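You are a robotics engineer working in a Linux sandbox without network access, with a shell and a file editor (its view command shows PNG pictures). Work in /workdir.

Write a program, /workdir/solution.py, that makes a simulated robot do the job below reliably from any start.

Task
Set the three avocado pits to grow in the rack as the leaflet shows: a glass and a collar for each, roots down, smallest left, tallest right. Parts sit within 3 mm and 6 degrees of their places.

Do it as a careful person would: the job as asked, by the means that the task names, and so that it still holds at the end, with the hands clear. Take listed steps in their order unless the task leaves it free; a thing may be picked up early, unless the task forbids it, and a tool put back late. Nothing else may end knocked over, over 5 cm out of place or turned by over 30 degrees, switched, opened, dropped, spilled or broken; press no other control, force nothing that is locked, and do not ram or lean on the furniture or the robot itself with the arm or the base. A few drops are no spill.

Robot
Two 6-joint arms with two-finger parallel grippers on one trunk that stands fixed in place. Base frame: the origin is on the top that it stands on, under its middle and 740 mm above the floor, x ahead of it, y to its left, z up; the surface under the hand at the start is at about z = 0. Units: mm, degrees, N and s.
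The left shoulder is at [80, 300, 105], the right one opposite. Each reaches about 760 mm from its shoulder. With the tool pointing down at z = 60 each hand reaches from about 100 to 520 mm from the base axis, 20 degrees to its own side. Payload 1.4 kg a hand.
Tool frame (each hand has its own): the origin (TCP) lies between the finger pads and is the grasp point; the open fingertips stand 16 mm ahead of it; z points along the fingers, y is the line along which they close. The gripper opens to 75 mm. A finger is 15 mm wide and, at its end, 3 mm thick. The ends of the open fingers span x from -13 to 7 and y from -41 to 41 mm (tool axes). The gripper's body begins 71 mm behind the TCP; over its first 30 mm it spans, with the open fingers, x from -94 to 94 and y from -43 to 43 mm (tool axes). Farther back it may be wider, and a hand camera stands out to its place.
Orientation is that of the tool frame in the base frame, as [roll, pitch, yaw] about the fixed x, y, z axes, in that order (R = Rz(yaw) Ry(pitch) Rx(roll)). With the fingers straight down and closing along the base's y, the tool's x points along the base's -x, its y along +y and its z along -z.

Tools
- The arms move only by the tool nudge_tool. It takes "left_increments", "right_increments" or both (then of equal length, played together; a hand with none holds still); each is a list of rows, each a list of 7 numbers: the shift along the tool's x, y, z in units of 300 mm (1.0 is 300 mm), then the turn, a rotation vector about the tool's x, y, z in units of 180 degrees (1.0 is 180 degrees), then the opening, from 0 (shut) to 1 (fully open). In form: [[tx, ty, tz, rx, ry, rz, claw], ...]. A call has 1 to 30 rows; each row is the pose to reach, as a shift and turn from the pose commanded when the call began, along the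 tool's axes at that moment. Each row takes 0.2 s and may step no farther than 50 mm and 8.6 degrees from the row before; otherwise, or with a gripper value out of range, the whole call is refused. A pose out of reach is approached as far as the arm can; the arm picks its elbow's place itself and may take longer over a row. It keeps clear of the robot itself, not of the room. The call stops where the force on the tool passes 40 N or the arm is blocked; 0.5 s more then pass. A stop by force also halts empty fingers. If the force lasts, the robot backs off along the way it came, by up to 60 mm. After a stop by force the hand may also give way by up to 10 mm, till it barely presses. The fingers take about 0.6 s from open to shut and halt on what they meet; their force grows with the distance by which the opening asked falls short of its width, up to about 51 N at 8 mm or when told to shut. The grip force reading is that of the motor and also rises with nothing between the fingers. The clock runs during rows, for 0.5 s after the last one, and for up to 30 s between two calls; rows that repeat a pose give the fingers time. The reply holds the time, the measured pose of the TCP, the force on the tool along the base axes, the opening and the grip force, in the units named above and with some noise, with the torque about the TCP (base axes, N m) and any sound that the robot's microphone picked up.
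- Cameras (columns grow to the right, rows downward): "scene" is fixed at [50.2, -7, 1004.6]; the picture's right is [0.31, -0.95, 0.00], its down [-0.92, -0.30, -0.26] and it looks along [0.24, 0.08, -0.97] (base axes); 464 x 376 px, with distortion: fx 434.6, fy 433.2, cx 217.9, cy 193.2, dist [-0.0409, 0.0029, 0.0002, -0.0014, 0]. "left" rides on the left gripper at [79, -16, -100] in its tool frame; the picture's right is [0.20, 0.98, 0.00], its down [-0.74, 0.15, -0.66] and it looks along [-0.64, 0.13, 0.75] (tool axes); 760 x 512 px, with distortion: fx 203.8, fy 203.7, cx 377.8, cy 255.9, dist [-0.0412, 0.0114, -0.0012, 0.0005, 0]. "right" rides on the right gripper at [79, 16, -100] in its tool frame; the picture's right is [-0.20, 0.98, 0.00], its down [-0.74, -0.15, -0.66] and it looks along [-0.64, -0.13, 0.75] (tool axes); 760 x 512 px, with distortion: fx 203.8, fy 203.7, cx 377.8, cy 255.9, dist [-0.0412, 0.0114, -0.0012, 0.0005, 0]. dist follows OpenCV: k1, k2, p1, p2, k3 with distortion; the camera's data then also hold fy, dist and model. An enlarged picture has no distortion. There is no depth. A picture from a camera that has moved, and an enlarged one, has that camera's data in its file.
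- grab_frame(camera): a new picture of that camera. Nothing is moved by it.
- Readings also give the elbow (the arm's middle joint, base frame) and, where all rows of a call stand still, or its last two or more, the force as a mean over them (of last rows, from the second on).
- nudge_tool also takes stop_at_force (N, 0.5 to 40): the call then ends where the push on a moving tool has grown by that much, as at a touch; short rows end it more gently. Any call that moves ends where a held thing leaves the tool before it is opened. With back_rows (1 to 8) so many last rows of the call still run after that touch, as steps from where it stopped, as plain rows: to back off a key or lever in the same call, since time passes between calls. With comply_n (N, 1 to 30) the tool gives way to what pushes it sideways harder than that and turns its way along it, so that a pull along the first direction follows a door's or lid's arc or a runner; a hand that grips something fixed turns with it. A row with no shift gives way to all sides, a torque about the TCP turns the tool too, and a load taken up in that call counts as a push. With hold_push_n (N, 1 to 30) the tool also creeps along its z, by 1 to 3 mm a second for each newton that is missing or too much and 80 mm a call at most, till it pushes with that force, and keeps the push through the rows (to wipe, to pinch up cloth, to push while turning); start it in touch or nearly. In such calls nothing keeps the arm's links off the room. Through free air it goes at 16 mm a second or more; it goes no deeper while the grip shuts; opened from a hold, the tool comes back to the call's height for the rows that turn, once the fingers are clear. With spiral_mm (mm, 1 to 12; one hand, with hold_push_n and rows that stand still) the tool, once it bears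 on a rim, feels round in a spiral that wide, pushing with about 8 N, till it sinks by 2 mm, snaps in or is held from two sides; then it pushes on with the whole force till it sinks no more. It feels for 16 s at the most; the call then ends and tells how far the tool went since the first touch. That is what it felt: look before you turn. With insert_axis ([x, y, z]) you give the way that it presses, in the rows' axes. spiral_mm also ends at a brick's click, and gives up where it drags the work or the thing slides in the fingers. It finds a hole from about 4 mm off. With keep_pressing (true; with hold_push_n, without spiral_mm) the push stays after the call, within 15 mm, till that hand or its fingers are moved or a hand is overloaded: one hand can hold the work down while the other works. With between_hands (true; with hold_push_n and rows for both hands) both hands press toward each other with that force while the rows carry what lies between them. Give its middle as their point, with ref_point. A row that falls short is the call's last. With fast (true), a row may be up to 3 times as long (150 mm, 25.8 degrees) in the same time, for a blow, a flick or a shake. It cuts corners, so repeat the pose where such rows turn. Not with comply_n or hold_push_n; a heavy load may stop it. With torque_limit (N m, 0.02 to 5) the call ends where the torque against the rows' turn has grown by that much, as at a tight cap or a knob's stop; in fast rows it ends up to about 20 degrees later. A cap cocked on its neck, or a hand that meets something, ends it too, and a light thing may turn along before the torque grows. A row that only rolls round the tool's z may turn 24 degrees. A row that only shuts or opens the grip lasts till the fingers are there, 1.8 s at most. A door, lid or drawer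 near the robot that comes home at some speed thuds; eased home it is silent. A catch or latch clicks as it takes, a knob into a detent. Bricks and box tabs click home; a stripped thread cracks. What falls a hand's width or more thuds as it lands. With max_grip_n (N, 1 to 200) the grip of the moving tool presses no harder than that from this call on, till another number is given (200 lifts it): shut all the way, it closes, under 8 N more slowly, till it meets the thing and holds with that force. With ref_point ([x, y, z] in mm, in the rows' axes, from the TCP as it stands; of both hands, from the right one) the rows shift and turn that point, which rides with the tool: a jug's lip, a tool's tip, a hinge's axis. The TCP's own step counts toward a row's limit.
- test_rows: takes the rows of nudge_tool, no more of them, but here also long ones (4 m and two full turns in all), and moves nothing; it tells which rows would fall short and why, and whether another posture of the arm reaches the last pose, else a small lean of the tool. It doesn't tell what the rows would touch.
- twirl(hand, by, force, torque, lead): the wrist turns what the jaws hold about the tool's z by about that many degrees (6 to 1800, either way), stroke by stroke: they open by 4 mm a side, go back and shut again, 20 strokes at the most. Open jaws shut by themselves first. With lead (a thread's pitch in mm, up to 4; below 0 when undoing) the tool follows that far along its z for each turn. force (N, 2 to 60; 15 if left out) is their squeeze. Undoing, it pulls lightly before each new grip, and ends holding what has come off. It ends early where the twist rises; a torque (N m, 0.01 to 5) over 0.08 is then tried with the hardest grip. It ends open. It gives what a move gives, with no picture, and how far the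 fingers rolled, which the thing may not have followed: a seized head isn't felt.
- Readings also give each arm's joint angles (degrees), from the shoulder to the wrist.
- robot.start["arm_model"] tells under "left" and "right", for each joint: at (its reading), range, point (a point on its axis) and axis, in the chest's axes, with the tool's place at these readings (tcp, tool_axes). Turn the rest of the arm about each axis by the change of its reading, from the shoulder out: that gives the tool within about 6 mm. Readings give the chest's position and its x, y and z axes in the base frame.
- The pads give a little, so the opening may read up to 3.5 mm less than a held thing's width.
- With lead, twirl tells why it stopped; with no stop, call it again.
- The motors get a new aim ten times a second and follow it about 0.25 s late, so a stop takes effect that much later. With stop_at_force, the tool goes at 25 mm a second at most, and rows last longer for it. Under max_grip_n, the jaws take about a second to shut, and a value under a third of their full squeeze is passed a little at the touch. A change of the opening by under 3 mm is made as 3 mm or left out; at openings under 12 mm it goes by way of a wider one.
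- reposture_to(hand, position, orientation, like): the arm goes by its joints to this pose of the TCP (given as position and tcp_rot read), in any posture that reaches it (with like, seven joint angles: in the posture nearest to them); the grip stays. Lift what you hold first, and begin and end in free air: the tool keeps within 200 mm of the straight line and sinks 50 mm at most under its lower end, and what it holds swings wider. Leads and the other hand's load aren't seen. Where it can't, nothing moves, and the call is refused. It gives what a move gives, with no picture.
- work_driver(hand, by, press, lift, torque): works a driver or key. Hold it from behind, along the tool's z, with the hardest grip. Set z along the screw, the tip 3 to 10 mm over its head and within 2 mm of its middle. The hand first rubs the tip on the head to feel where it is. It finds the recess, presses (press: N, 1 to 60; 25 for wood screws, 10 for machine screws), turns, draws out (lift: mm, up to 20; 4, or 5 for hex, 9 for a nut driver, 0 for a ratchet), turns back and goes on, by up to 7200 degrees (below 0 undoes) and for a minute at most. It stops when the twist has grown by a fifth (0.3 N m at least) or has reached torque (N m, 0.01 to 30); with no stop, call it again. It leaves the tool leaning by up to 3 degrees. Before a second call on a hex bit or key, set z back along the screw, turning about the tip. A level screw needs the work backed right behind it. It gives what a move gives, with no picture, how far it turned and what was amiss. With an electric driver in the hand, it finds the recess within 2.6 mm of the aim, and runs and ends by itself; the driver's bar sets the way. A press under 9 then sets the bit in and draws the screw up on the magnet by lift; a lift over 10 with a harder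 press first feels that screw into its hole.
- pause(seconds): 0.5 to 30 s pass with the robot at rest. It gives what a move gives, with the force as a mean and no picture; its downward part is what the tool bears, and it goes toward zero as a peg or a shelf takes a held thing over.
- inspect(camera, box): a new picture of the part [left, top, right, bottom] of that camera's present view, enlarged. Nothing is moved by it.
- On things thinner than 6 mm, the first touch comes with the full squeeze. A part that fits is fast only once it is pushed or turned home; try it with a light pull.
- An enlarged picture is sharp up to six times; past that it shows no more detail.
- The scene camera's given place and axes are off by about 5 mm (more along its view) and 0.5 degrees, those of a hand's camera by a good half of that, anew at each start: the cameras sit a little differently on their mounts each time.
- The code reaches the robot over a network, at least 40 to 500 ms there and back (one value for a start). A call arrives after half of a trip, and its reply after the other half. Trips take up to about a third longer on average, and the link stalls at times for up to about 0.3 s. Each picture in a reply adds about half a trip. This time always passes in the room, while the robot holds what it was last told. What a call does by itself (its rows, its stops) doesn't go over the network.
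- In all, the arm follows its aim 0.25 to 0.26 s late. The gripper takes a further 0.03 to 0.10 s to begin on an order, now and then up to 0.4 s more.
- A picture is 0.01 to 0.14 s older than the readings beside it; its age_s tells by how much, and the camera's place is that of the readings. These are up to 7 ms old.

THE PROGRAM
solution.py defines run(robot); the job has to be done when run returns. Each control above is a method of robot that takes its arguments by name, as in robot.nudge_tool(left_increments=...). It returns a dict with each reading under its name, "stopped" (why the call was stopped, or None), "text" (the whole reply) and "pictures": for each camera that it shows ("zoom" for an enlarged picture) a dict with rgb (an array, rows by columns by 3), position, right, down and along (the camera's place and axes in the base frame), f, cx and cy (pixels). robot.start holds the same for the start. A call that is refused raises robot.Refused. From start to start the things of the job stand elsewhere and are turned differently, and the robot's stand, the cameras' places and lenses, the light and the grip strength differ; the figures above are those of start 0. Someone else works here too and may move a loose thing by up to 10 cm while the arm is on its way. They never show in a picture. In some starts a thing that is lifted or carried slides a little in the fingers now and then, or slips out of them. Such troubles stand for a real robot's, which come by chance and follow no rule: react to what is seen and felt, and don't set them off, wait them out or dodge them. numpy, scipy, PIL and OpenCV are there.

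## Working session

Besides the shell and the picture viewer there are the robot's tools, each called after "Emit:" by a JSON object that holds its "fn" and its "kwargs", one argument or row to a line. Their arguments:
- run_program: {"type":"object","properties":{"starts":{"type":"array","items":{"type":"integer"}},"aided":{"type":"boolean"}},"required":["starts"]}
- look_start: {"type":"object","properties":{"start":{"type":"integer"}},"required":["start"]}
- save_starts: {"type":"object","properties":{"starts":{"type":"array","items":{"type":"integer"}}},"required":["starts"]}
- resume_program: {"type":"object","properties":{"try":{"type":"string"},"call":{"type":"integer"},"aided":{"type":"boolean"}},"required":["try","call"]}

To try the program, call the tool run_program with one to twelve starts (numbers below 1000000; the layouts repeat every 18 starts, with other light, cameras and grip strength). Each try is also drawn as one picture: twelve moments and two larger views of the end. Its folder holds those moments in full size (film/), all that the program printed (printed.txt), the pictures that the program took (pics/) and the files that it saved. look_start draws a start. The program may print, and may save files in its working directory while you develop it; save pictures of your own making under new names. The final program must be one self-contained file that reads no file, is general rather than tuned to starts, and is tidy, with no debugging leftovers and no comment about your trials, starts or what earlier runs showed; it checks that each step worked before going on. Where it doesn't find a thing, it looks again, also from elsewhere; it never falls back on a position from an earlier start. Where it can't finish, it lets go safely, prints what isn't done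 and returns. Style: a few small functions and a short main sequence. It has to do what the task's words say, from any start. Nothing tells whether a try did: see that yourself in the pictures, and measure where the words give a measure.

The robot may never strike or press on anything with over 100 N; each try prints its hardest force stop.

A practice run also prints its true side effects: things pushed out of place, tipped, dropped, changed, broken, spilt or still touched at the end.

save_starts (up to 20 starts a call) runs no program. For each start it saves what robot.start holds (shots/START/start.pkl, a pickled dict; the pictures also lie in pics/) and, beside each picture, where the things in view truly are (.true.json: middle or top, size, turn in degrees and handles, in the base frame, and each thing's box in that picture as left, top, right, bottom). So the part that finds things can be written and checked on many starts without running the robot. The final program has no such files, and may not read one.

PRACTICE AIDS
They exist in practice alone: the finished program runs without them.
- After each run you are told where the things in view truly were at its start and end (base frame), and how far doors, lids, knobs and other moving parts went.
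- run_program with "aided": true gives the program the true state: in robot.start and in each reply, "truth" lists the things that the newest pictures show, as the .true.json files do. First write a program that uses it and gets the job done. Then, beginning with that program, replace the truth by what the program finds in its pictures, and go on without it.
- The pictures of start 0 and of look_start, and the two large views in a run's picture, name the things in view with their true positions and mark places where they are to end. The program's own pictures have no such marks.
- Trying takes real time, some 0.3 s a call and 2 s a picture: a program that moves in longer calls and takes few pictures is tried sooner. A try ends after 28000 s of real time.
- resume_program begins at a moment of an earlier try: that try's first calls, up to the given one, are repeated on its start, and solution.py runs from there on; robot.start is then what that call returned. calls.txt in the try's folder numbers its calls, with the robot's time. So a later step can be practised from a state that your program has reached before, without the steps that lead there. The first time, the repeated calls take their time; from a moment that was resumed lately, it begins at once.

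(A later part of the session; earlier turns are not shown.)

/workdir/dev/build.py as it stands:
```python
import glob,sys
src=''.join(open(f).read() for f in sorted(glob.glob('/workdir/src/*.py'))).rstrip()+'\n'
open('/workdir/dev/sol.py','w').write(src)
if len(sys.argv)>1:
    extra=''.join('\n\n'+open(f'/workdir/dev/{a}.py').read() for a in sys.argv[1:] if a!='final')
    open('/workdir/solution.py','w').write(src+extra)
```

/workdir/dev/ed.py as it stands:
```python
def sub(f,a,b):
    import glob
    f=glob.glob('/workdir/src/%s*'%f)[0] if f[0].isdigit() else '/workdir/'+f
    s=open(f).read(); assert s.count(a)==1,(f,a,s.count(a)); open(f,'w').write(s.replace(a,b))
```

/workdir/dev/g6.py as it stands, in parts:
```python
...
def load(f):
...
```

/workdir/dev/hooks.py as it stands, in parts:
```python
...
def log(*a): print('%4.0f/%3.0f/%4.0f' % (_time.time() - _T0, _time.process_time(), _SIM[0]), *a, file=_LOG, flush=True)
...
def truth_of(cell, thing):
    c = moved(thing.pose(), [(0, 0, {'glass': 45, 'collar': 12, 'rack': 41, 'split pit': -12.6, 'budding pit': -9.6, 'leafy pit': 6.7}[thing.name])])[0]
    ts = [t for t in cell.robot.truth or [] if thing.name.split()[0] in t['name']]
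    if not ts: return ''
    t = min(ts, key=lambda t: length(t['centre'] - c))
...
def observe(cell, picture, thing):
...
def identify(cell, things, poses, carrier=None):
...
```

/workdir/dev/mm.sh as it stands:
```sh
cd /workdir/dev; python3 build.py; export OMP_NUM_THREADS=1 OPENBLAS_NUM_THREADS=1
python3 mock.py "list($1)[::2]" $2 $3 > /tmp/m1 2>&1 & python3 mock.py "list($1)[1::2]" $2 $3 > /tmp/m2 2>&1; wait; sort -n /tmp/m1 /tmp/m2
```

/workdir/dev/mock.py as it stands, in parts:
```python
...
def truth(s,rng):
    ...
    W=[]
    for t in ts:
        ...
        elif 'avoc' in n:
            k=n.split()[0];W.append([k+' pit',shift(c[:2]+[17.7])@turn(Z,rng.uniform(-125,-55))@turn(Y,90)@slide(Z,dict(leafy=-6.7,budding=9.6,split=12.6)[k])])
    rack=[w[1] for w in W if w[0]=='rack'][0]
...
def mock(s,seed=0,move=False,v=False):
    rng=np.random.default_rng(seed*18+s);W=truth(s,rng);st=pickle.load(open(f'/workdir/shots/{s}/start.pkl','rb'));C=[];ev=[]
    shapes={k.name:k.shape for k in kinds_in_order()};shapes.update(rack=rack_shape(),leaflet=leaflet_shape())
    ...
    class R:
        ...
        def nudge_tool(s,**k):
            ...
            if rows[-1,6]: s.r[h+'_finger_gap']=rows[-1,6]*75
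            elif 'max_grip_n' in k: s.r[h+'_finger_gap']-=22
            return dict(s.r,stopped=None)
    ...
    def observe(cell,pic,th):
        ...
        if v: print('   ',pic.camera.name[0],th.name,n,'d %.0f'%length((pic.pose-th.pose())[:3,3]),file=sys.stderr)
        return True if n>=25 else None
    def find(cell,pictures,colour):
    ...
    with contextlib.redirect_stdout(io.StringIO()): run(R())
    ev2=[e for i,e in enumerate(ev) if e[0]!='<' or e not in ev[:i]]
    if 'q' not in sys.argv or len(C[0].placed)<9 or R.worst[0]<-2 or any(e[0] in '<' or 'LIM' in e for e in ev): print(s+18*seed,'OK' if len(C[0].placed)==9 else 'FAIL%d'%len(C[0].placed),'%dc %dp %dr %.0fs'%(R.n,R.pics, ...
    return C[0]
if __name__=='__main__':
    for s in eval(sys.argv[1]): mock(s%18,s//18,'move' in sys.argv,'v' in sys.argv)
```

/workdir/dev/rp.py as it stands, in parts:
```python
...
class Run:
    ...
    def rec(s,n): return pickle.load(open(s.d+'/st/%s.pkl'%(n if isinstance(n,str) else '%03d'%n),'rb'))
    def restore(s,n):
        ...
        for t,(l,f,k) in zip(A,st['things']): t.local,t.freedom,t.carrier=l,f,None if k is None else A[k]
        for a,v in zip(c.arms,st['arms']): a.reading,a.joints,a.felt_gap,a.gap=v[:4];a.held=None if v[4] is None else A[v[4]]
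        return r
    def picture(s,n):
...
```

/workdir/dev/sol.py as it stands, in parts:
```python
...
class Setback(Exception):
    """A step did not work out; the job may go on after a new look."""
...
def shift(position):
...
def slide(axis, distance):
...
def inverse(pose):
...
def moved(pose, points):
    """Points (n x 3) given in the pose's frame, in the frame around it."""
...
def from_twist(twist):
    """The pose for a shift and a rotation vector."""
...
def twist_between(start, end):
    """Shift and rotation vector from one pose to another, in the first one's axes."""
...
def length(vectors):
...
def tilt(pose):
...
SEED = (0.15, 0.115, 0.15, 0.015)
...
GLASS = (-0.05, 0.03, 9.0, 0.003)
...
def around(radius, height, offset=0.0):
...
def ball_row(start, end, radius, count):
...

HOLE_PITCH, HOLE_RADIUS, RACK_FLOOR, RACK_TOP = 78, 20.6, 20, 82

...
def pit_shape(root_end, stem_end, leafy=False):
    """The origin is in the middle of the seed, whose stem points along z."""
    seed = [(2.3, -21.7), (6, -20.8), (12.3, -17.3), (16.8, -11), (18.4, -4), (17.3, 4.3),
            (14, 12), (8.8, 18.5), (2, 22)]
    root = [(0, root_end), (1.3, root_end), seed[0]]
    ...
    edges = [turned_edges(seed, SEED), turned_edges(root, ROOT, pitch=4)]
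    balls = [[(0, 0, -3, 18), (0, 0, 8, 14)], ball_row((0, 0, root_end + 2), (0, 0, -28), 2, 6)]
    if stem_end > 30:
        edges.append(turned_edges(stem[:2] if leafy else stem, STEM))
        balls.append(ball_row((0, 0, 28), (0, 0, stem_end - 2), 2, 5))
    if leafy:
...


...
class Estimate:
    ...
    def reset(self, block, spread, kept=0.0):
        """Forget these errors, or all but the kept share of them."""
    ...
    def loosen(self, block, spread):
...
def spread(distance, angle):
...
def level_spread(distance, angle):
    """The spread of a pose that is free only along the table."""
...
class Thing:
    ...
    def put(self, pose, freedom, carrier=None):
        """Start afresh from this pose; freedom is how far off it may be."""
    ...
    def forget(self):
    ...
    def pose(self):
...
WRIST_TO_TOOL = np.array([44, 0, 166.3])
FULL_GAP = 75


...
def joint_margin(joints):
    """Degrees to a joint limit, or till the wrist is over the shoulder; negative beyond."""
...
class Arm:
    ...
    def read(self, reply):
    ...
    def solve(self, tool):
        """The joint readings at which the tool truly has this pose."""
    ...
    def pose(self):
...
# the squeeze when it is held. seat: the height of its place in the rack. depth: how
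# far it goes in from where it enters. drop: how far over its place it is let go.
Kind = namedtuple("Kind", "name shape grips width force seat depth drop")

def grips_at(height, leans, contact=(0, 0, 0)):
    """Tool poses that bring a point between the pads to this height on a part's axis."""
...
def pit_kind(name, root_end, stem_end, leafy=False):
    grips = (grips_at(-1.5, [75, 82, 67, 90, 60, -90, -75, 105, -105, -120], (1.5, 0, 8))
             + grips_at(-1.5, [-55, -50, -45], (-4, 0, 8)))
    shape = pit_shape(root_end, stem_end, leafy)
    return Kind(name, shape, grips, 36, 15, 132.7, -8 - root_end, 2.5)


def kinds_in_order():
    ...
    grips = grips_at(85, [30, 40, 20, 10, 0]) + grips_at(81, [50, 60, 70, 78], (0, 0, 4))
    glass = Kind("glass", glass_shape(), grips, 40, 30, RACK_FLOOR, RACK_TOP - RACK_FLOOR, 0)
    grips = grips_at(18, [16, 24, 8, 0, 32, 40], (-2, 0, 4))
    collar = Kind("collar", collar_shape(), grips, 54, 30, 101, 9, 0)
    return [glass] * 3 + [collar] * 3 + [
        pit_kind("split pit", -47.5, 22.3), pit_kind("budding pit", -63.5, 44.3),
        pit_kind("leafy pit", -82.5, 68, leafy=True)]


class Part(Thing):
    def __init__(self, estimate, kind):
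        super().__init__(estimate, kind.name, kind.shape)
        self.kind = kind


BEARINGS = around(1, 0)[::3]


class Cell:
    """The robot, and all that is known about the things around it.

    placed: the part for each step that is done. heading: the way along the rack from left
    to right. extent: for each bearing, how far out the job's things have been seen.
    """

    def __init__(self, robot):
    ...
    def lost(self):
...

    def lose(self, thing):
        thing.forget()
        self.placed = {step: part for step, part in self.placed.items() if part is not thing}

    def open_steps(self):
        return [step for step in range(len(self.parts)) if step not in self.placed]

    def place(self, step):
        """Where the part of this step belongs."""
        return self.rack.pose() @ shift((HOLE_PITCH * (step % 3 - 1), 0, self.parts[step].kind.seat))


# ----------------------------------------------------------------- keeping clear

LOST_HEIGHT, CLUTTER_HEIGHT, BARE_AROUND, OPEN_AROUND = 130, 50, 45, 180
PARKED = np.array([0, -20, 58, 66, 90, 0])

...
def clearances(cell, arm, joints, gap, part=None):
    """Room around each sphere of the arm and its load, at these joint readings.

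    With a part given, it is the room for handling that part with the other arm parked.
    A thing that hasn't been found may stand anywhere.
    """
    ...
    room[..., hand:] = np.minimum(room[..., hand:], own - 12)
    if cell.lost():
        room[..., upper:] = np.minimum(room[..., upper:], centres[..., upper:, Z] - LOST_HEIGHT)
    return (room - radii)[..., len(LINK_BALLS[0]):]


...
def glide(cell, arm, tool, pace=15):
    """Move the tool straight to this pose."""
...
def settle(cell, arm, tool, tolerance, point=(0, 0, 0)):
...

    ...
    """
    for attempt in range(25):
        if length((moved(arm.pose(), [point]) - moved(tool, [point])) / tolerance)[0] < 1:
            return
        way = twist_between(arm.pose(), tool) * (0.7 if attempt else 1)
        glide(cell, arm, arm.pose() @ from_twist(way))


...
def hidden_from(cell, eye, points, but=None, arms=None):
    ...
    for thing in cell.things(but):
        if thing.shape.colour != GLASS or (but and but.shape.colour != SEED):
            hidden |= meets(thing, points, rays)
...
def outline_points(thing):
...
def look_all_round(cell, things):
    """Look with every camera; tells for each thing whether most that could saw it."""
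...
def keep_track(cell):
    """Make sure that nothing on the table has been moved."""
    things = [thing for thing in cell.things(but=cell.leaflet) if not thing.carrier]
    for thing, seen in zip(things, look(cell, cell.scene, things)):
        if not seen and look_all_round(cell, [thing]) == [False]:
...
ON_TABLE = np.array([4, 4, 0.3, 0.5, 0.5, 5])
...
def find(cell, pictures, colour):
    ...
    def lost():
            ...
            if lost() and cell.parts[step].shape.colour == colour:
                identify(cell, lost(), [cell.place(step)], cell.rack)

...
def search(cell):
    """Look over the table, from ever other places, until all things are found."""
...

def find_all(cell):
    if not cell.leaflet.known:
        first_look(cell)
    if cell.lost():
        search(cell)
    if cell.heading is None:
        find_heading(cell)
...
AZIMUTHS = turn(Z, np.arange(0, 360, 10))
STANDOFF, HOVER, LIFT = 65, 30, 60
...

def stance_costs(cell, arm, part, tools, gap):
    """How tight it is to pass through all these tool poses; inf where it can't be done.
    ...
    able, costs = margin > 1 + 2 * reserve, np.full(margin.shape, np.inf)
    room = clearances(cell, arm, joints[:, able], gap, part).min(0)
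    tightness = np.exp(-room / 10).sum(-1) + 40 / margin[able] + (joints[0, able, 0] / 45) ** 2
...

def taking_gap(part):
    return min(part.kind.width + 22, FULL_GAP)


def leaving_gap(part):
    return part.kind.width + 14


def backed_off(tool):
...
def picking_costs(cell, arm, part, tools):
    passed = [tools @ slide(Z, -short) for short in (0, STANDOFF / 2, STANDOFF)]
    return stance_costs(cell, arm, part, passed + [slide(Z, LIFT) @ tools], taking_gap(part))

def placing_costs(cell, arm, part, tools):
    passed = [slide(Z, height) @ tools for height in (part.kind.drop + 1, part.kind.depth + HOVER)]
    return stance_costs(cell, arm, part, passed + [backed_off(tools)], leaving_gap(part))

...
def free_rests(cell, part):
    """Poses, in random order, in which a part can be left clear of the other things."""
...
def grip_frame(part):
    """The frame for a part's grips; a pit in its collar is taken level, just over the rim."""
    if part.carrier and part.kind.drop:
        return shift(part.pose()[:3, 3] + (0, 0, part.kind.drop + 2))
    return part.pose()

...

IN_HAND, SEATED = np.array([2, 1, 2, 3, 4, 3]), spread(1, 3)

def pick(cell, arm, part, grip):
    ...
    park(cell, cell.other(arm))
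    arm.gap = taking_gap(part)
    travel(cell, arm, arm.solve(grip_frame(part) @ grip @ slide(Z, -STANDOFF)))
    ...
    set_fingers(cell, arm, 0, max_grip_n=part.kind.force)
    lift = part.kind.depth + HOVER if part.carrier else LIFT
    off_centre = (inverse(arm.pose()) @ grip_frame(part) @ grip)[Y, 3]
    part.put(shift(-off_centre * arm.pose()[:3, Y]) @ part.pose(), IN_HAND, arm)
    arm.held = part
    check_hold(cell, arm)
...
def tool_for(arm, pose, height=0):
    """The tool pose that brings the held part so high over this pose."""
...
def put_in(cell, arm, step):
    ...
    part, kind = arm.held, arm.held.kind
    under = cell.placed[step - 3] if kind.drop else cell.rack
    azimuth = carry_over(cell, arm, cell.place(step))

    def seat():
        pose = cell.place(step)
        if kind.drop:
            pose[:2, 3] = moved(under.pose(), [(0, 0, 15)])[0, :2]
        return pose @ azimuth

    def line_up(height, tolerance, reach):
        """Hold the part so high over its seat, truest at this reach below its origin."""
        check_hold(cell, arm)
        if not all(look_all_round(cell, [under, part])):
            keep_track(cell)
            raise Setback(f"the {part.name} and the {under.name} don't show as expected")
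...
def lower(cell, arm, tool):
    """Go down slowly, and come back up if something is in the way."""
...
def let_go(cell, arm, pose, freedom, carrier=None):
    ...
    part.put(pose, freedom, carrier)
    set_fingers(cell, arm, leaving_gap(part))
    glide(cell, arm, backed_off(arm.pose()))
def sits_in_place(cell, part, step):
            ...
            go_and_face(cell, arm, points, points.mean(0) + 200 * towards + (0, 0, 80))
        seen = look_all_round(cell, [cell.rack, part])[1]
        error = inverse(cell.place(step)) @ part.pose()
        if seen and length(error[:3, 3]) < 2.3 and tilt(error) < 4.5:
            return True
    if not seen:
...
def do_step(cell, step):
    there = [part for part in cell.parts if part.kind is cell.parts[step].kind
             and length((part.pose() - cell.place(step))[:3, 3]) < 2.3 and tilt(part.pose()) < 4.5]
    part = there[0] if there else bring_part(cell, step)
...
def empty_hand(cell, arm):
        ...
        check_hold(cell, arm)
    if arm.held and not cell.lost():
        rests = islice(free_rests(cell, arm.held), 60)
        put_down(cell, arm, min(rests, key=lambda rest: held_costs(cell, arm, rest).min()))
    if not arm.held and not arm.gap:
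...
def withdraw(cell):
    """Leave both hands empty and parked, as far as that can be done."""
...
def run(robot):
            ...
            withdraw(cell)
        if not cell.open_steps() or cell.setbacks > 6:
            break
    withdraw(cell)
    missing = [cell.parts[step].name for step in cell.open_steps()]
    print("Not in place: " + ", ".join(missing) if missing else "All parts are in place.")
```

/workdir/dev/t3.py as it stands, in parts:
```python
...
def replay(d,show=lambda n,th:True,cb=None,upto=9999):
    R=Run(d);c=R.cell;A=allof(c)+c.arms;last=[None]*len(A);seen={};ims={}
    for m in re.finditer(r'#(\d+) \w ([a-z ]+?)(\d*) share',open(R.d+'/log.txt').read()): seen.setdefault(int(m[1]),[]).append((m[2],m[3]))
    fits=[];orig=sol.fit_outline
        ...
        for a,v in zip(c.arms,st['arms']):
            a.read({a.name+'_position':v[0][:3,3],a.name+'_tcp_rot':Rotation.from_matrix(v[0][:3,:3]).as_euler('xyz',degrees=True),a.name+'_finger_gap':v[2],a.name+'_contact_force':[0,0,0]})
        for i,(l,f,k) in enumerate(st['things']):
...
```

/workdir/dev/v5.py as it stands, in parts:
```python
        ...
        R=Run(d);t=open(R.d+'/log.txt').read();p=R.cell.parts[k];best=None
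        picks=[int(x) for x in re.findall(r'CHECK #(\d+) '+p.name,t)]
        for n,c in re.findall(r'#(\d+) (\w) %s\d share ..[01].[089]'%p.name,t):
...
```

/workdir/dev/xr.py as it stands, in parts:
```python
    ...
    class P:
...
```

View /workdir/view/a.png

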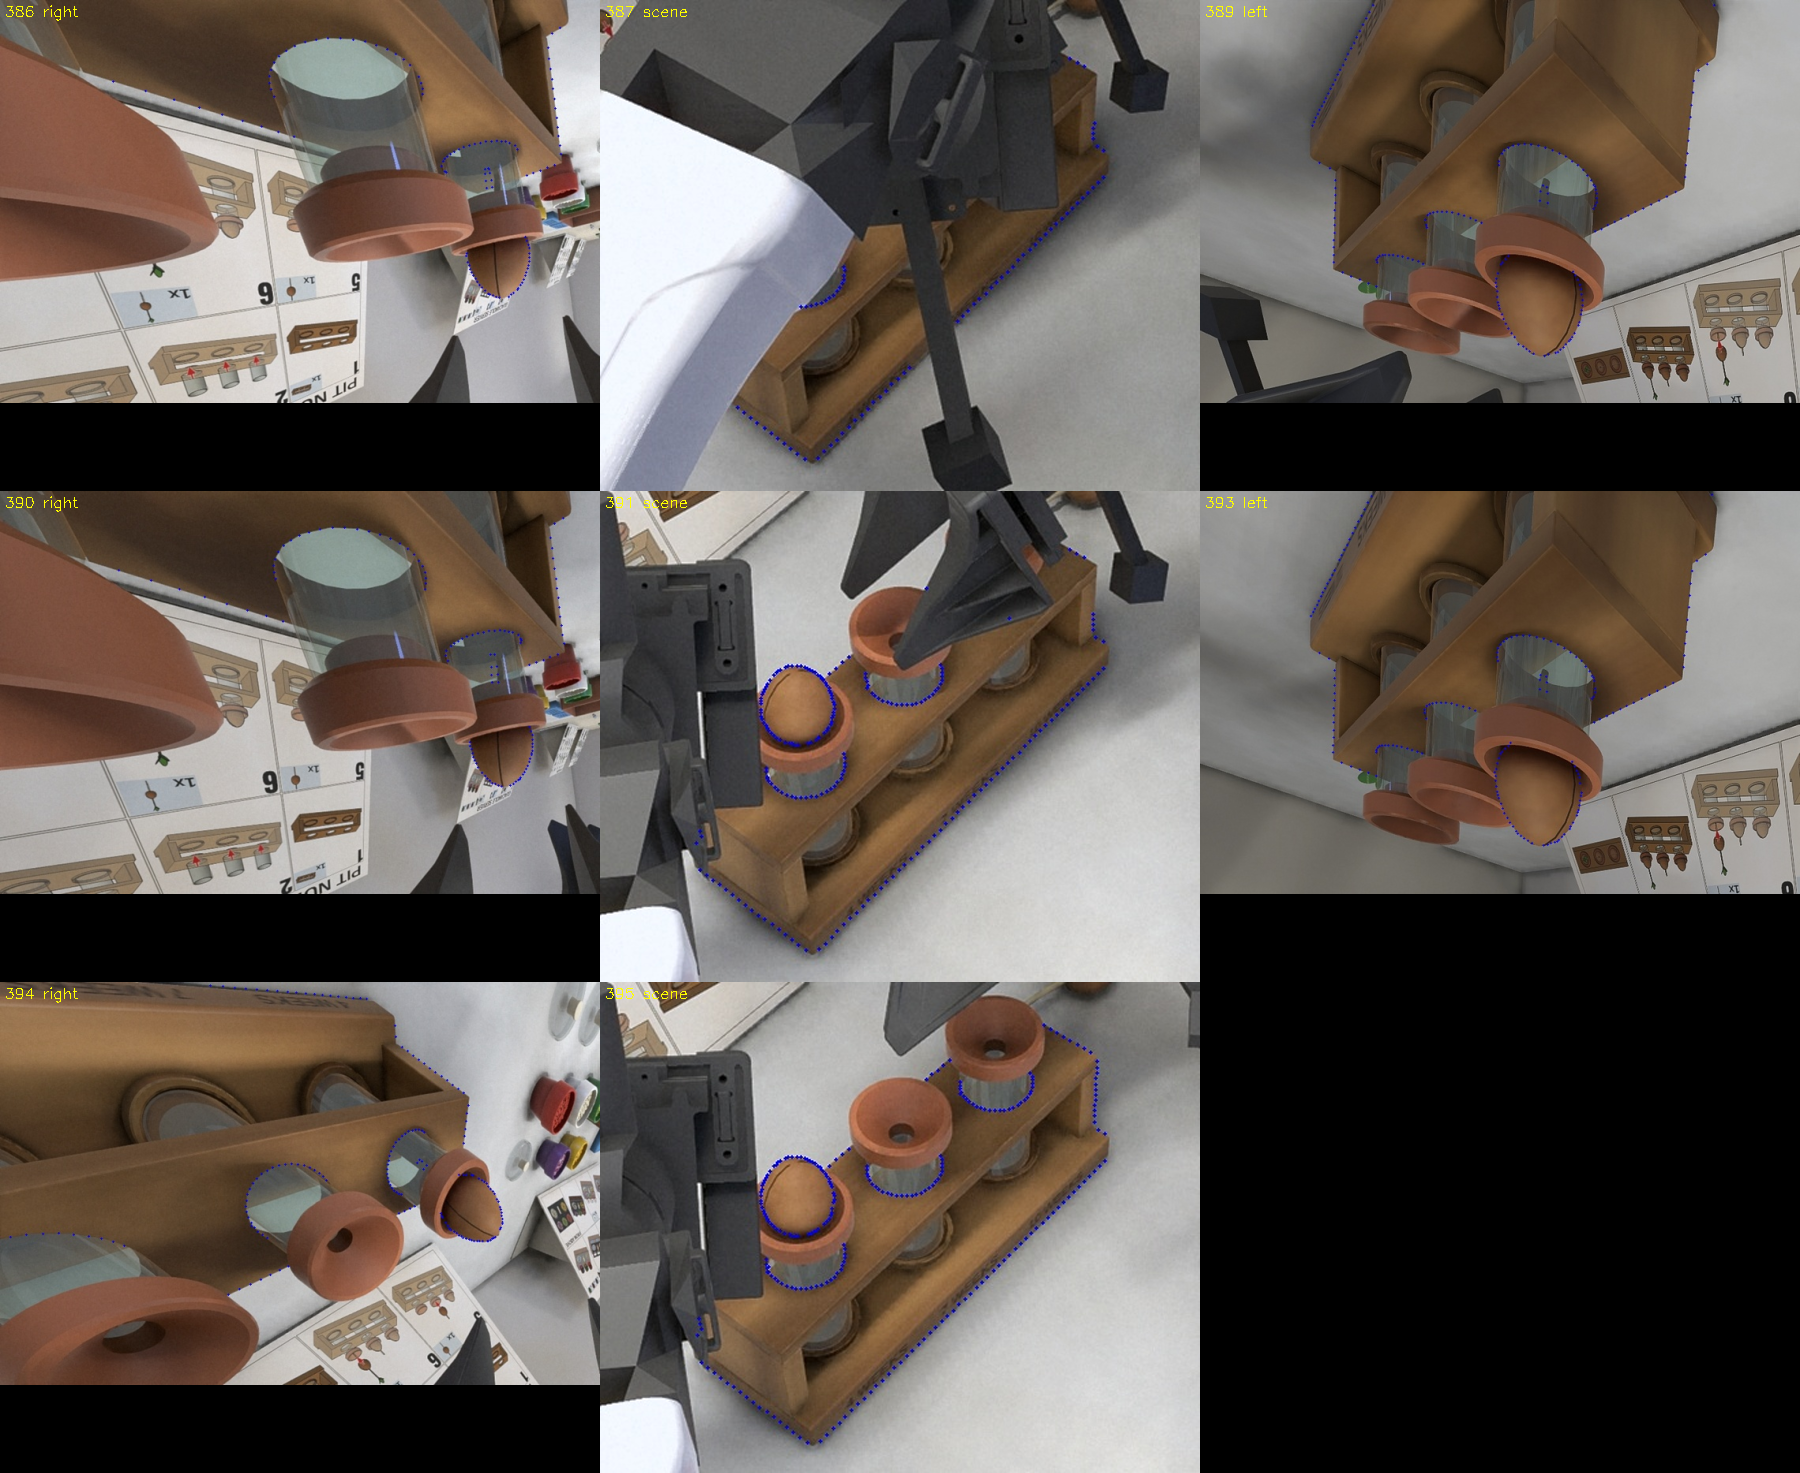

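```bash
cd /workdir/dev && cat > e.py <<'E'
from ed import sub
sub('20','''    """The origin is in the middle of the seed, whose stem points along z."""
    seed = [(2.3, -21.7), (6, -20.8), (12.3, -17.3), (16.8, -11), (18.4, -4), (17.3, 4.3),
            (14, 12), (8.8, 18.5), (2, 22)]''','''    """The origin is the centre of the seed's round end; the stem points along z."""
    seed = [(2.3, -18.2), (6, -17.3), (12.3, -13.8), (16.8, -7.5), (18.4, -0.5), (17.3, 7.8),
            (14, 15.5), (8.8, 22), (2, 25.5)]''')
sub('20',"[(0, 0, -3, 18), (0, 0, 8, 14)], ball_row((0, 0, root_end + 2), (0, 0, -28), 2, 6)]","[(0, 0, 0, 18), (0, 0, 11, 14)], ball_row((0, 0, root_end + 2), (0, 0, -25), 2, 6)]")
sub('20',"ball_row((0, 0, 28), (0, 0, stem_end - 2)","ball_row((0, 0, 31), (0, 0, stem_end - 2)")
sub('50','''# far it goes in from where it enters. drop: how far over its place it is let go.
Kind = namedtuple("Kind", "name shape grips width force seat depth drop")''','''# far it goes in from where it enters.
Kind = namedtuple("Kind", "name shape grips width force seat depth")''')
sub('50','''    grips = (grips_at(-1.5, [75, 82, 67, 90, 60, -90, -75, 105, -105, -120], (1.5, 0, 8))
             + grips_at(-1.5, [-55, -50, -45], (-4, 0, 8)))
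    shape = pit_shape(root_end, stem_end, leafy)
    return Kind(name, shape, grips, 36, 15, 132.7, -8 - root_end, 2.5)''','''    grips = (grips_at(0.5, [75, 82, 67, 90, 60], (7, 0, 10))
             + grips_at(2, [-90, -75, 105, -105, -120], (1.5, 0, 8)))
    return Kind(name, pit_shape(root_end, stem_end, leafy), grips, 36, 15, 129, -4 - root_end)''')
sub('50',"RACK_TOP - RACK_FLOOR, 0)","RACK_TOP - RACK_FLOOR)")
sub('50',"101, 9, 0)","101, 9)")
sub('50','''pit_kind("split pit", -47.5, 22.3), pit_kind("budding pit", -63.5, 44.3),
        pit_kind("leafy pit", -82.5, 68, leafy=True)]''','''pit_kind("split pit", -44, 25.8), pit_kind("budding pit", -60, 47.8),
        pit_kind("leafy pit", -79, 71.5, leafy=True)]''')
sub('50',"        self.kind = kind\n","        self.kind, self.is_pit = kind, kind.shape.colour == SEED\n")
sub('50','''    def lose(self, thing):
        thing.forget()''','''    def lose(self, thing):
        for part in self.parts:
            if part.is_pit and part.carrier is thing:
                self.lose(part)
        thing.forget()''')
sub('50','''    def place(self, step):
        """Where the part of this step belongs."""
        return self.rack.pose() @ shift((HOLE_PITCH * (step % 3 - 1), 0, self.parts[step].kind.seat))
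''','''    def place(self, step):
        """Where the part of this step belongs."""
        along = HOLE_PITCH * (step % 3 - 1)
        return self.rack.pose() @ shift((along, 0, self.parts[step].kind.seat))

    def bearer(self, step):
        """What centres the part of this step: a pit's collar, or else the rack."""
        return self.placed.get(step - 3, self.rack) if self.parts[step].is_pit else self.rack
''')
sub('60',"        if thing.shape.colour != GLASS or (but and but.shape.colour != SEED):","        if thing.shape.colour != GLASS or but:")
sub('70',"identify(cell, lost(), [cell.place(step)], cell.rack)","identify(cell, lost(), [cell.place(step)], cell.bearer(step))")
sub('80',"for height in (part.kind.drop + 1, part.kind.depth + HOVER)]","for height in (0, part.kind.depth + HOVER)]")
sub('80','''    """The frame for a part's grips; a pit in its collar is taken level, just over the rim."""
    if part.carrier and part.kind.drop:
        return shift(part.pose()[:3, 3] + (0, 0, part.kind.drop + 2))
    return part.pose()''','''    """The frame for a part's grips; a pit in its collar is taken as if it stood upright."""
    return shift(part.pose()[:3, 3]) if part.is_pit and part.carrier else part.pose()''')
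sub('80',"IN_HAND, SEATED = np.array([2, 1, 2, 3, 4, 3]), spread(1, 3)","IN_HAND, SEATED, BEDDED = np.array([2, 1, 2, 3, 4, 3]), spread(1, 2), spread(0.2, 4)")
sub('80',"    under = cell.placed[step - 3] if kind.drop else cell.rack\n","    under = cell.bearer(step)\n")
sub('80',"        if kind.drop:\n            pose[:2, 3]","        if part.is_pit:\n            pose[:2, 3]")
sub('80','''    if kind.drop:
        line_up(kind.depth + 3, 1.2, kind.depth)
        lower(cell, arm, tool_for(arm, seat(), kind.drop + 5))
        line_up(kind.drop, 0.4, 0)
    else:
        line_up(kind.depth + 3, 0.5, 0)
        lower(cell, arm, tool_for(arm, seat(), -2))
    let_go(cell, arm, seat(), SEATED, cell.rack)
''','''    if part.is_pit:
        line_up(kind.depth + 3, 1.2, kind.depth)
        lower(cell, arm, tool_for(arm, seat(), 10))
        line_up(4, 0.7, 0)
        bed_in(cell, arm, under, seat())
    else:
        line_up(kind.depth + 3, 0.5, 0)
        lower(cell, arm, tool_for(arm, seat(), -2))
        let_go(cell, arm, seat(), SEATED, under)


def bed_in(cell, arm, collar, seat):
    """Let the collar's cone centre a pit before it is let go, or else it rolls askew."""
    over_rim = moved(inverse(collar.pose()) @ tool_for(arm, seat), [FINGERTIP])[0, Z] - COLLAR_TOP
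    for press in (2.5, 1):
        glide(cell, arm, tool_for(arm, seat, max(0, 1.5 - over_rim) - press), 3)
    cell.estimate.loosen(collar.block, level_spread(0.7, 0))
    let_go(cell, arm, seat, BEDDED, collar)
''')
sub('30',"FULL_GAP = 75\n","FINGERTIP, FULL_GAP = (7, 0, 16), 75\n")
sub('20',"HOLE_PITCH, HOLE_RADIUS, RACK_FLOOR, RACK_TOP = 78, 20.6, 20, 82","HOLE_PITCH, HOLE_RADIUS, RACK_FLOOR, RACK_TOP, COLLAR_TOP = 78, 20.6, 20, 82, 24")
sub('80','''        seen = look_all_round(cell, [cell.rack, part])[1]
        error = inverse(cell.place(step)) @ part.pose()
        if seen and length(error[:3, 3]) < 2.3 and tilt(error) < 4.5:
            return True''','''        seen = look_all_round(cell, [cell.bearer(step), part])[1]
        error = inverse(cell.place(step)) @ part.pose()
        doubt = np.sqrt(cell.estimate.covariance.diagonal()[part.block[3:5]].sum())
        if seen and length(error[:3, 3]) < 2.5 and tilt(error) + 1.5 * doubt < 6:
            return True''')
for f in ('dev/hooks.py','dev/t3.py'): sub(f,"'split pit': -12.6, 'budding pit': -9.6, 'leafy pit': 6.7","'split pit': -9.1, 'budding pit': -6.1, 'leafy pit': 11.2")
sub('dev/rp.py',"        for a,v in zip(c.arms","""        for p in c.parts[6:]:
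            if p.local is not None and int(s.d.split('/')[-1][:3])<18: p.local=p.local@slide(Z,-3.5)
        for a,v in zip(c.arms""")
E
python3 e.py; python3 build.py; grep -n drop ../src/*
cat > t6.py <<'E'
"""replay post-release checks of pits"""
from rp import *
import re
bare='bare' in sys.argv
for d in [a for a in sys.argv[1:] if a[0]=='0']:
    R=Run(d);c=R.cell;t=open(R.d+'/log.txt').read();out=[]
    for m in re.finditer(r'#(\d+) \w (let_go|run) 5 at \[ *\S+ +\S+ +1[34]\d\.\d* *\].* gap (49|50)',t):
        n0=int(m[1]);ns=[n for n in R.ns if n>n0];r=R.restore(ns[0]);k=re.search(r'#\d+ \w [a-z ]+?(\d) share',t[m.end():]);k=int(k[1])
        if k<6: continue
        end=re.search(r'CHECK #(\d+)',t[m.end():]);ns=[n for n in ns if n<=int(end[1])] if end else ns[:3]
        p=c.parts[k];col=c.placed[k-3];P=p.pose();P[2,3]=c.place(k)[2,3];c.estimate.loosen(col.block,level_spread(.7,0));p.put(P,BEDDED,col);s=''
        if bare: p.shape=c.parts[6].shape
        for n in ns:
            r=R.rec(n)
            for a,v in zip(c.arms,r['state']['arms']):
                if length(a.joints-v[1])>1: s+=' |'
                a.read({a.name+'_position':v[0][:3,3],a.name+'_tcp_rot':Rotation.from_matrix(v[0][:3,:3]).as_euler('xyz',degrees=True),a.name+'_finger_gap':v[2],a.name+'_contact_force':[0,0,0]})
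            pic=R.picture(n);observe(c,pic,col);o=observe(c,pic,p)
            tt=([x['tilt'] for x in r['truth'] if p.name[:4] in x['name'] and 'avoc' in x['name']] or [tt])[0]
            if n+1 not in ns: s+=' %.1f±%.1f'%(tilt(p.pose()),np.sqrt(c.estimate.covariance.diagonal()[p.block[3:5]].sum()))
        out.append('%s%d:%s'%(p.name[0],tt,s))
    print(d,';  '.join(out))
E
python3 t6.py 015_start1 015_start3 015_start5 015_start17 016_start5 & python3 t6.py bare 015_start1 015_start3 015_start5 015_start17 016_start5 > /tmp/b; wait; cat /tmp/b
```

```text
015_start1 s1: 1.2±2.3;  b1: 1.5±0.5;  l1: 0.8±0.7
015_start3 s4: 0.4±2.0;  b5: 4.9±0.6 | 5.1±0.5 | 5.1±0.4;  b3: 3.1±0.5;  l4: 1.6±3.0
015_start5 s2: 1.1±2.2;  b6: 5.2±1.1 | 5.1±0.8 | 5.1±0.5;  b9: 8.0±0.5 | 8.0±0.5;  b9: 8.4±0.6 | 8.4±0.5 | 8.6±0.5;  b3: 2.4±0.5;  l3: 1.8±3.8
015_start17 s11: 6.9±3.0 | 7.4±1.7 | 7.6±1.2;  s4: 1.6±2.0;  b6: 6.1±0.6 | 6.1±0.5;  b8: 7.5±0.7 | 7.5±0.6 | 7.7±0.5;  b7: 6.6±0.4 | 6.6±0.4
016_start5 
015_start1 s1: 1.2±2.3;  b1: 2.6±1.9;  l1: 1.4±2.7
015_start3 s4: 0.4±2.0;  b5: 4.5±2.2 | 4.6±1.7 | 4.8±1.3;  b3: 3.3±1.8;  l4: 2.9±3.8
015_start5 s2: 1.1±2.2;  b6: 3.9±3.0 | 3.7±2.3 | 3.9±1.5;  b9: 5.9±1.7 | 6.0±1.3;  b9: 5.8±1.9 | 6.2±1.4 | 6.4±1.1;  b3: 1.5±1.9;  l3: 2.6±4.0
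015_start17 s11: 6.9±3.0 | 7.4±1.7 | 7.6±1.2;  s4: 1.6±2.0;  b6: 3.7±1.8 | 4.7±1.4;  b8: 4.9±1.9 | 5.0±1.5 | 5.3±1.3;  b7: 5.5±1.4 | 5.8±1.2
016_start5 
```

```bash
cd /workdir/dev && cat > e.py <<'E'
from ed import sub
sub('50','''    for attempt in range(25):
        if length((moved(arm.pose(), [point]) - moved(tool, [point])) / tolerance)[0] < 1:
            return
        way = twist_between(arm.pose(), tool) * (0.7 if attempt else 1)
        glide(cell, arm, arm.pose() @ from_twist(way))
''','''    shortfall = np.zeros(3)
    for attempt in range(25):
        if length((moved(arm.pose(), [point]) - moved(tool, [point])) / tolerance)[0] < 1:
            return
        aim = arm.pose() @ from_twist(twist_between(arm.pose(), tool) * (0.7 if attempt else 1))
        glide(cell, arm, aim)
        shortfall += (aim - arm.pose())[:3, 3]
        if length(shortfall) > 10:
            raise Setback(f"something holds the {arm.name} hand up")
''')
sub('50','''    def lose(self, thing):''','''    def seeking(self):
        return bool(self.lost()) and self.setbacks <= PATIENCE

    def lose(self, thing):''')
sub('50',"BEARINGS = around(1, 0)[::3]\n","BEARINGS = around(1, 0)[::3]\nPATIENCE = 7\n")
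sub('50',"    if cell.lost():\n        room","    if cell.seeking():\n        room")
sub('50',"A thing that hasn't been found may stand anywhere.","A thing that is being sought may stand anywhere.")
sub('50','''how far out the job's things have been seen.
''','''how far out the job's things have been seen.
    setbacks: how many there have been since a step was last done.
''')
sub('80','''    if arm.held and not cell.lost():
        rests = islice(free_rests(cell, arm.held), 60)
''','''    if arm.held and not cell.seeking():
        rests = [arm.held.taken_from, *islice(free_rests(cell, arm.held), 60)]
''')
sub('80','''    lift = part.kind.depth + HOVER if part.carrier else LIFT
''','''    lift = part.kind.depth + HOVER if part.carrier else LIFT
    if not part.carrier:
        part.taken_from = part.pose()
''')
sub('50',"        self.kind, self.is_pit = kind, kind.shape.colour == SEED\n","        self.kind, self.is_pit, self.taken_from = kind, kind.shape.colour == SEED, None\n")
sub('80',"and tilt(part.pose()) < 4.5]","and tilt(part.pose()) < 3.5]")
sub('80','''            find_all(cell)
            do_step(cell, cell.open_steps()[0])
        except''','''            find_all(cell)
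            do_step(cell, cell.open_steps()[0])
            if not cell.open_steps():
                withdraw(cell)
                keep_track(cell)
        except''')
sub('80','''cell.setbacks > 6:
            break
    withdraw(cell)
''','''cell.setbacks > PATIENCE:
            break
''')
sub('60','''    """Make sure that nothing on the table has been moved."""
    things = [thing for thing in cell.things(but=cell.leaflet) if not thing.carrier]
''','''    """Make sure that nothing on the table or on top of the glasses has been moved."""
    things = [thing for thing in cell.things(but=cell.leaflet) if not thing.carrier]
    things += [part for step, part in cell.placed.items()
               if step >= 3 and step + 3 not in cell.placed]
''')
sub('dev/mock.py',"dict(leafy=-6.7,budding=9.6,split=12.6)","dict(leafy=-11.2,budding=6.1,split=9.1)")
E
python3 e.py; time bash mm.sh 'range(18)'
```

```text
0 FAIL6 149c 233p 1396r 22s 2 bed_in 6 39:Rs90 DOWN 23:Rs75 <the split pit doesn't sit in its place>
1 FAIL6 135c 275p 1354r 20s 2 bed_in 6 STAYr 13:Lg40 STAYr 22:Lc24 STAYr 21:Rs75 STAYr <the split pit doesn't sit in its place>
2 FAIL6 140c 202p 1298r 19s 2 bed_in 6 23:Rs75 <the split pit doesn't sit in its place>
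3 FAIL6 142c 233p 1383r 20s 2 bed_in 6 24:Rs82 <the split pit doesn't sit in its place>
4 FAIL6 138c 255p 1267r 20s 2 bed_in 6 26:Rs82 STAYl <the split pit doesn't sit in its place>
5 FAIL6 138c 264p 1444r 21s 2 bed_in 6 16:Lg60 STAYr 23:Rs75 STAYl <the split pit doesn't sit in its place>
6 FAIL6 139c 220p 1298r 20s 2 bed_in 6 22:Rs90 <the split pit doesn't sit in its place>
7 FAIL6 149c 256p 1543r 25s 2 bed_in 6 45:Rs90 DOWN 21:Rs75 STAYl <the split pit doesn't sit in its place>
8 FAIL6 141c 247p 1294r 19s 2 bed_in 6 22:Rs82 <the split pit doesn't sit in its place>
9 FAIL6 140c 228p 1327r 20s 2 bed_in 6 21:Rs75 STAYl <the split pit doesn't sit in its place>
10 FAIL6 141c 234p 1370r 20s 2 bed_in 6 26:Rs90 <the split pit doesn't sit in its place>
11 FAIL6 159c 268p 1470r 31s 2 bed_in 6 42:Lc0 DOWN 38:Rs-75 DOWN 20:Rs75 STAYl <the split pit doesn't sit in its place>
12 FAIL6 151c 248p 1412r 24s 2 bed_in 6 37:Rs-75 DOWN 19:Rs75 <the split pit doesn't sit in its place>
13 FAIL6 139c 281p 1327r 20s 2 bed_in 6 24:Rs90 <the split pit doesn't sit in its place>
14 FAIL6 138c 234p 1377r 19s 2 bed_in 6 27:Rs90 STAYl <the split pit doesn't sit in its place>
15 FAIL6 139c 250p 1339r 19s 2 bed_in 6 21:Rs75 STAYl <the split pit doesn't sit in its place>
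16 FAIL6 142c 226p 1335r 18s 2 bed_in 6 23:Rs82 <the split pit doesn't sit in its place>
17 FAIL6 138c 242p 1306r 20s 2 bed_in 6 21:Rs75 STAYl <the split pit doesn't sit in its place>
real	3m18.183s
user	6m13.642s
sys	0m4.792s
```

```bash
cd /workdir/dev && cat > e.py <<'E'
from ed import sub
sub('dev/mock.py',"        return True if n>=25 else None","        if n>=25: cell.estimate.reset(th.block,spread(.3,.5))\n        return True if n>=25 else None")
sub('80','''    if not part.carrier:
        part.taken_from = part.pose()
''','''    part.taken_from = part.pose()
''')
sub('80',"rests = [arm.held.taken_from, *islice(free_rests(cell, arm.held), 60)]","rests = list(islice(free_rests(cell, arm.held), 100)) or [arm.held.taken_from]")
E
python3 e.py; time bash mm.sh 'range(18)' q; python3 build.py hooks
```

```text
0 FAIL7 133c 247p 1212r 50s 2 bed_in 6 39:Rs90 DOWN 23:Rs75 <no grip takes the budding pit to its place> STAYr STAYr STAYr STAYr STAYr STAYr STAYr
17 FAIL7 123c 257p 1147r 48s 2 bed_in 6 21:Rs75 <no grip takes the budding pit to its place> STAYr STAYr STAYr STAYr STAYr STAYr STAYr
real	4m12.362s
user	7m51.517s
sys	0m4.670s
```

```bash
cd /workdir/dev && cat > d3.py <<'E'
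from mock import *
def setup(s):
    W=truth(s,np.random.default_rng(s))
    class R: start=pickle.load(open(f'/workdir/shots/{s}/start.pkl','rb'))
    c=Cell(R)
    for n,P in W:
        t=[t for t in [c.rack,c.leaflet]+c.parts if t.name==n and not t.known][0];t.put(P,ON_TABLE)
        if n!='leaflet': c.extent=np.maximum(c.extent,(outline_points(t)@BEARINGS.T).max(0))
    for k in range(6): c.parts[k].put(c.place(k),SEATED,c.rack);c.placed[k]=c.parts[k]
    return c
if __name__=='__main__':
  for s in (0,17):
    c=setup(s);c.parts[6].put(c.place(6),SEATED,c.rack);p=c.parts[7];P=p.pose();print(s,P[:3,3],np.degrees(np.arctan2(P[1,2],P[0,2])),c.rack.pose()[:3,3])
    for arm in c.arms:
        for lean in [30,45,60,75,90,105,120,135,-30,-45,-60,-75,-90,-105,-120,-135,-150]:
            T=P@AZIMUTHS@grips_at(2,[lean],(1.5,0,8))[0]
            q=arm.solve(np.array([T@slide(Z,-d) for d in (0,32,65)]+[slide(Z,60)@T]));m=joint_margin(q).min(0);ok=m>1
            if ok.any():
                r=clearances(c,arm,q[:,ok],58,p).min(0);i=np.minimum(r.min(1),m[ok]-7).argmax();print(' ',arm.name,lean,'az',np.flatnonzero(ok)[i]*10,'margin %.0f room %.0f ball %d'%(m[ok][i],r[i].min(),r[i].argmin()-r.shape[1]))
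E
python3 d3.py; python3 - <<'E'
import json,glob
for s in range(18):
    ts={t['name'][:3]:t for f in glob.glob(f'/workdir/shots/{s}/pics/*.true.json') for t in json.load(open(f))['things'] if 'avoc' in t['name']}
    print(s,[(k,int(t['centre'][0]),int(t['centre'][1]),int(t['yaw']-(137 if k=='lea' else 107))) for k,t in ts.items() if t['centre'][0]<215],end='; ')
E
```

```text
0 [ 152. -197.   18.] -106.11493003652907 [273. -29.   0.]
  left 90 az 70 margin 12 room -61 ball -12
  left 105 az 30 margin 27 room -42 ball -13
  left 120 az 30 margin 31 room -16 ball -1
  left 135 az 20 margin 39 room -14 ball -1
  left -120 az 260 margin 8 room -70 ball -71
  left -135 az 250 margin 8 room -37 ball -23
  left -150 az 240 margin 3 room -50 ball -23
  right 30 az 0 margin 4 room -65 ball -71
  right 45 az 350 margin 5 room -45 ball -29
  right 60 az 310 margin 1 room -38 ball -11
  right 75 az 330 margin 3 room -25 ball -28
  right -30 az 140 margin 1 room -51 ball -1
  right -45 az 130 margin 1 room -25 ball -1
  right -60 az 150 margin 8 room -7 ball -1
  right -75 az 150 margin 9 room -6 ball -70
  right -90 az 160 margin 11 room -0 ball -70
  right -105 az 160 margin 6 room -4 ball -23
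  right -120 az 200 margin 5 room -18 ball -10
17 [ 156. -223.   18.] -113.73188361816251 [287. -28.   0.]
  left 90 az 70 margin 14 room -74 ball -12
  left 105 az 70 margin 16 room -58 ball -77
  left 120 az 30 margin 33 room -32 ball -12
  left 135 az 340 margin 27 room -2 ball -67
  left -105 az 260 margin 8 room -58 ball -73
  left -120 az 250 margin 6 room -28 ball -23
  left -135 az 250 margin 12 room -37 ball -23
  left -150 az 250 margin 5 room -46 ball -23
  right 30 az 0 margin 6 room -69 ball -71
  right 45 az 340 margin 4 room -47 ball -23
  right 60 az 320 margin 1 room -49 ball -28
  right 75 az 340 margin 3 room -41 ball -28
  right -45 az 150 margin 1 room -27 ball -1
  right -60 az 150 margin 5 room -8 ball -1
  right -75 az 150 margin 7 room -6 ball -70
  right -90 az 160 margin 10 room -0 ball -70
  right -105 az 180 margin 11 room -5 ball -1
  right -120 az 200 margin 5 room -2 ball -65
0 [('bud', 154, -191, -58)]; 1 []; 2 [('bud', 153, -185, -60)]; 3 []; 4 []; 5 [('bud', 208, -387, -107)]; 6 [('bud', 184, -212, -85)]; 7 [('bud', 169, -455, -62)]; 8 [('bud', 205, -235, -120)]; 9 []; 10 [('spl', 214, -225, -99), ('bud', 131, -87, -112)]; 11 [('bud', 148, -199, -64)]; 12 [('bud', 172, -146, -85)]; 13 []; 14 [('bud', 129, -152, -110)]; 15 []; 16 [('bud', 119, -107, -58)]; 17 [('bud', 158, -217, -115)]; 
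```

```bash
cd /workdir/dev && cat > e.py <<'E'
from ed import sub
sub('50',"grips_at(2, [-90, -75, 105, -105, -120], (1.5, 0, 8)))","grips_at(2, [-90, -75, 105, -105, 120, -60, -120, 135], (0.5, 0, 10)))")
sub('80','''def taking_gap(part):
    return min(part.kind.width + 22, FULL_GAP)


def leaving_gap(part):
    return part.kind.width + 14
''','''def open_gap(part):
    return part.kind.width + 14
''')
sub('80',"def stance_costs(cell, arm, part, tools, gap):","def stance_costs(cell, arm, part, tools):")
sub('80',"joints[:, able], gap, part)","joints[:, able], open_gap(part), part)")
sub('80',"@ tools], taking_gap(part))","@ tools])")
sub('80',"[backed_off(tools)], leaving_gap(part))","[backed_off(tools)])")
sub('80',"arm.gap = taking_gap(part)","arm.gap = open_gap(part)")
sub('80',"arm, leaving_gap(part))","arm, open_gap(part))")
sub('dev/mock.py',"_finger_gap']-=22","_finger_gap']-=14")
sub('dev/mock.py',"if e[0]!='<' or e not in ev[:i]]","if e[0] not in '<S' or e not in ev[:i]]")
E
python3 e.py; time bash mm.sh 'range(18)' q
```

```text
real	4m25.492s
user	8m9.578s
sys	0m5.134s
```

```bash
cd /workdir/dev && time bash mm.sh 'range(18,50)' q move
```

```text
real	6m9.107s
user	11m59.903s
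sys	0m8.307s
```

```bash
cd /workdir && python3 dev/build.py hooks
```

```text
(no output)
```

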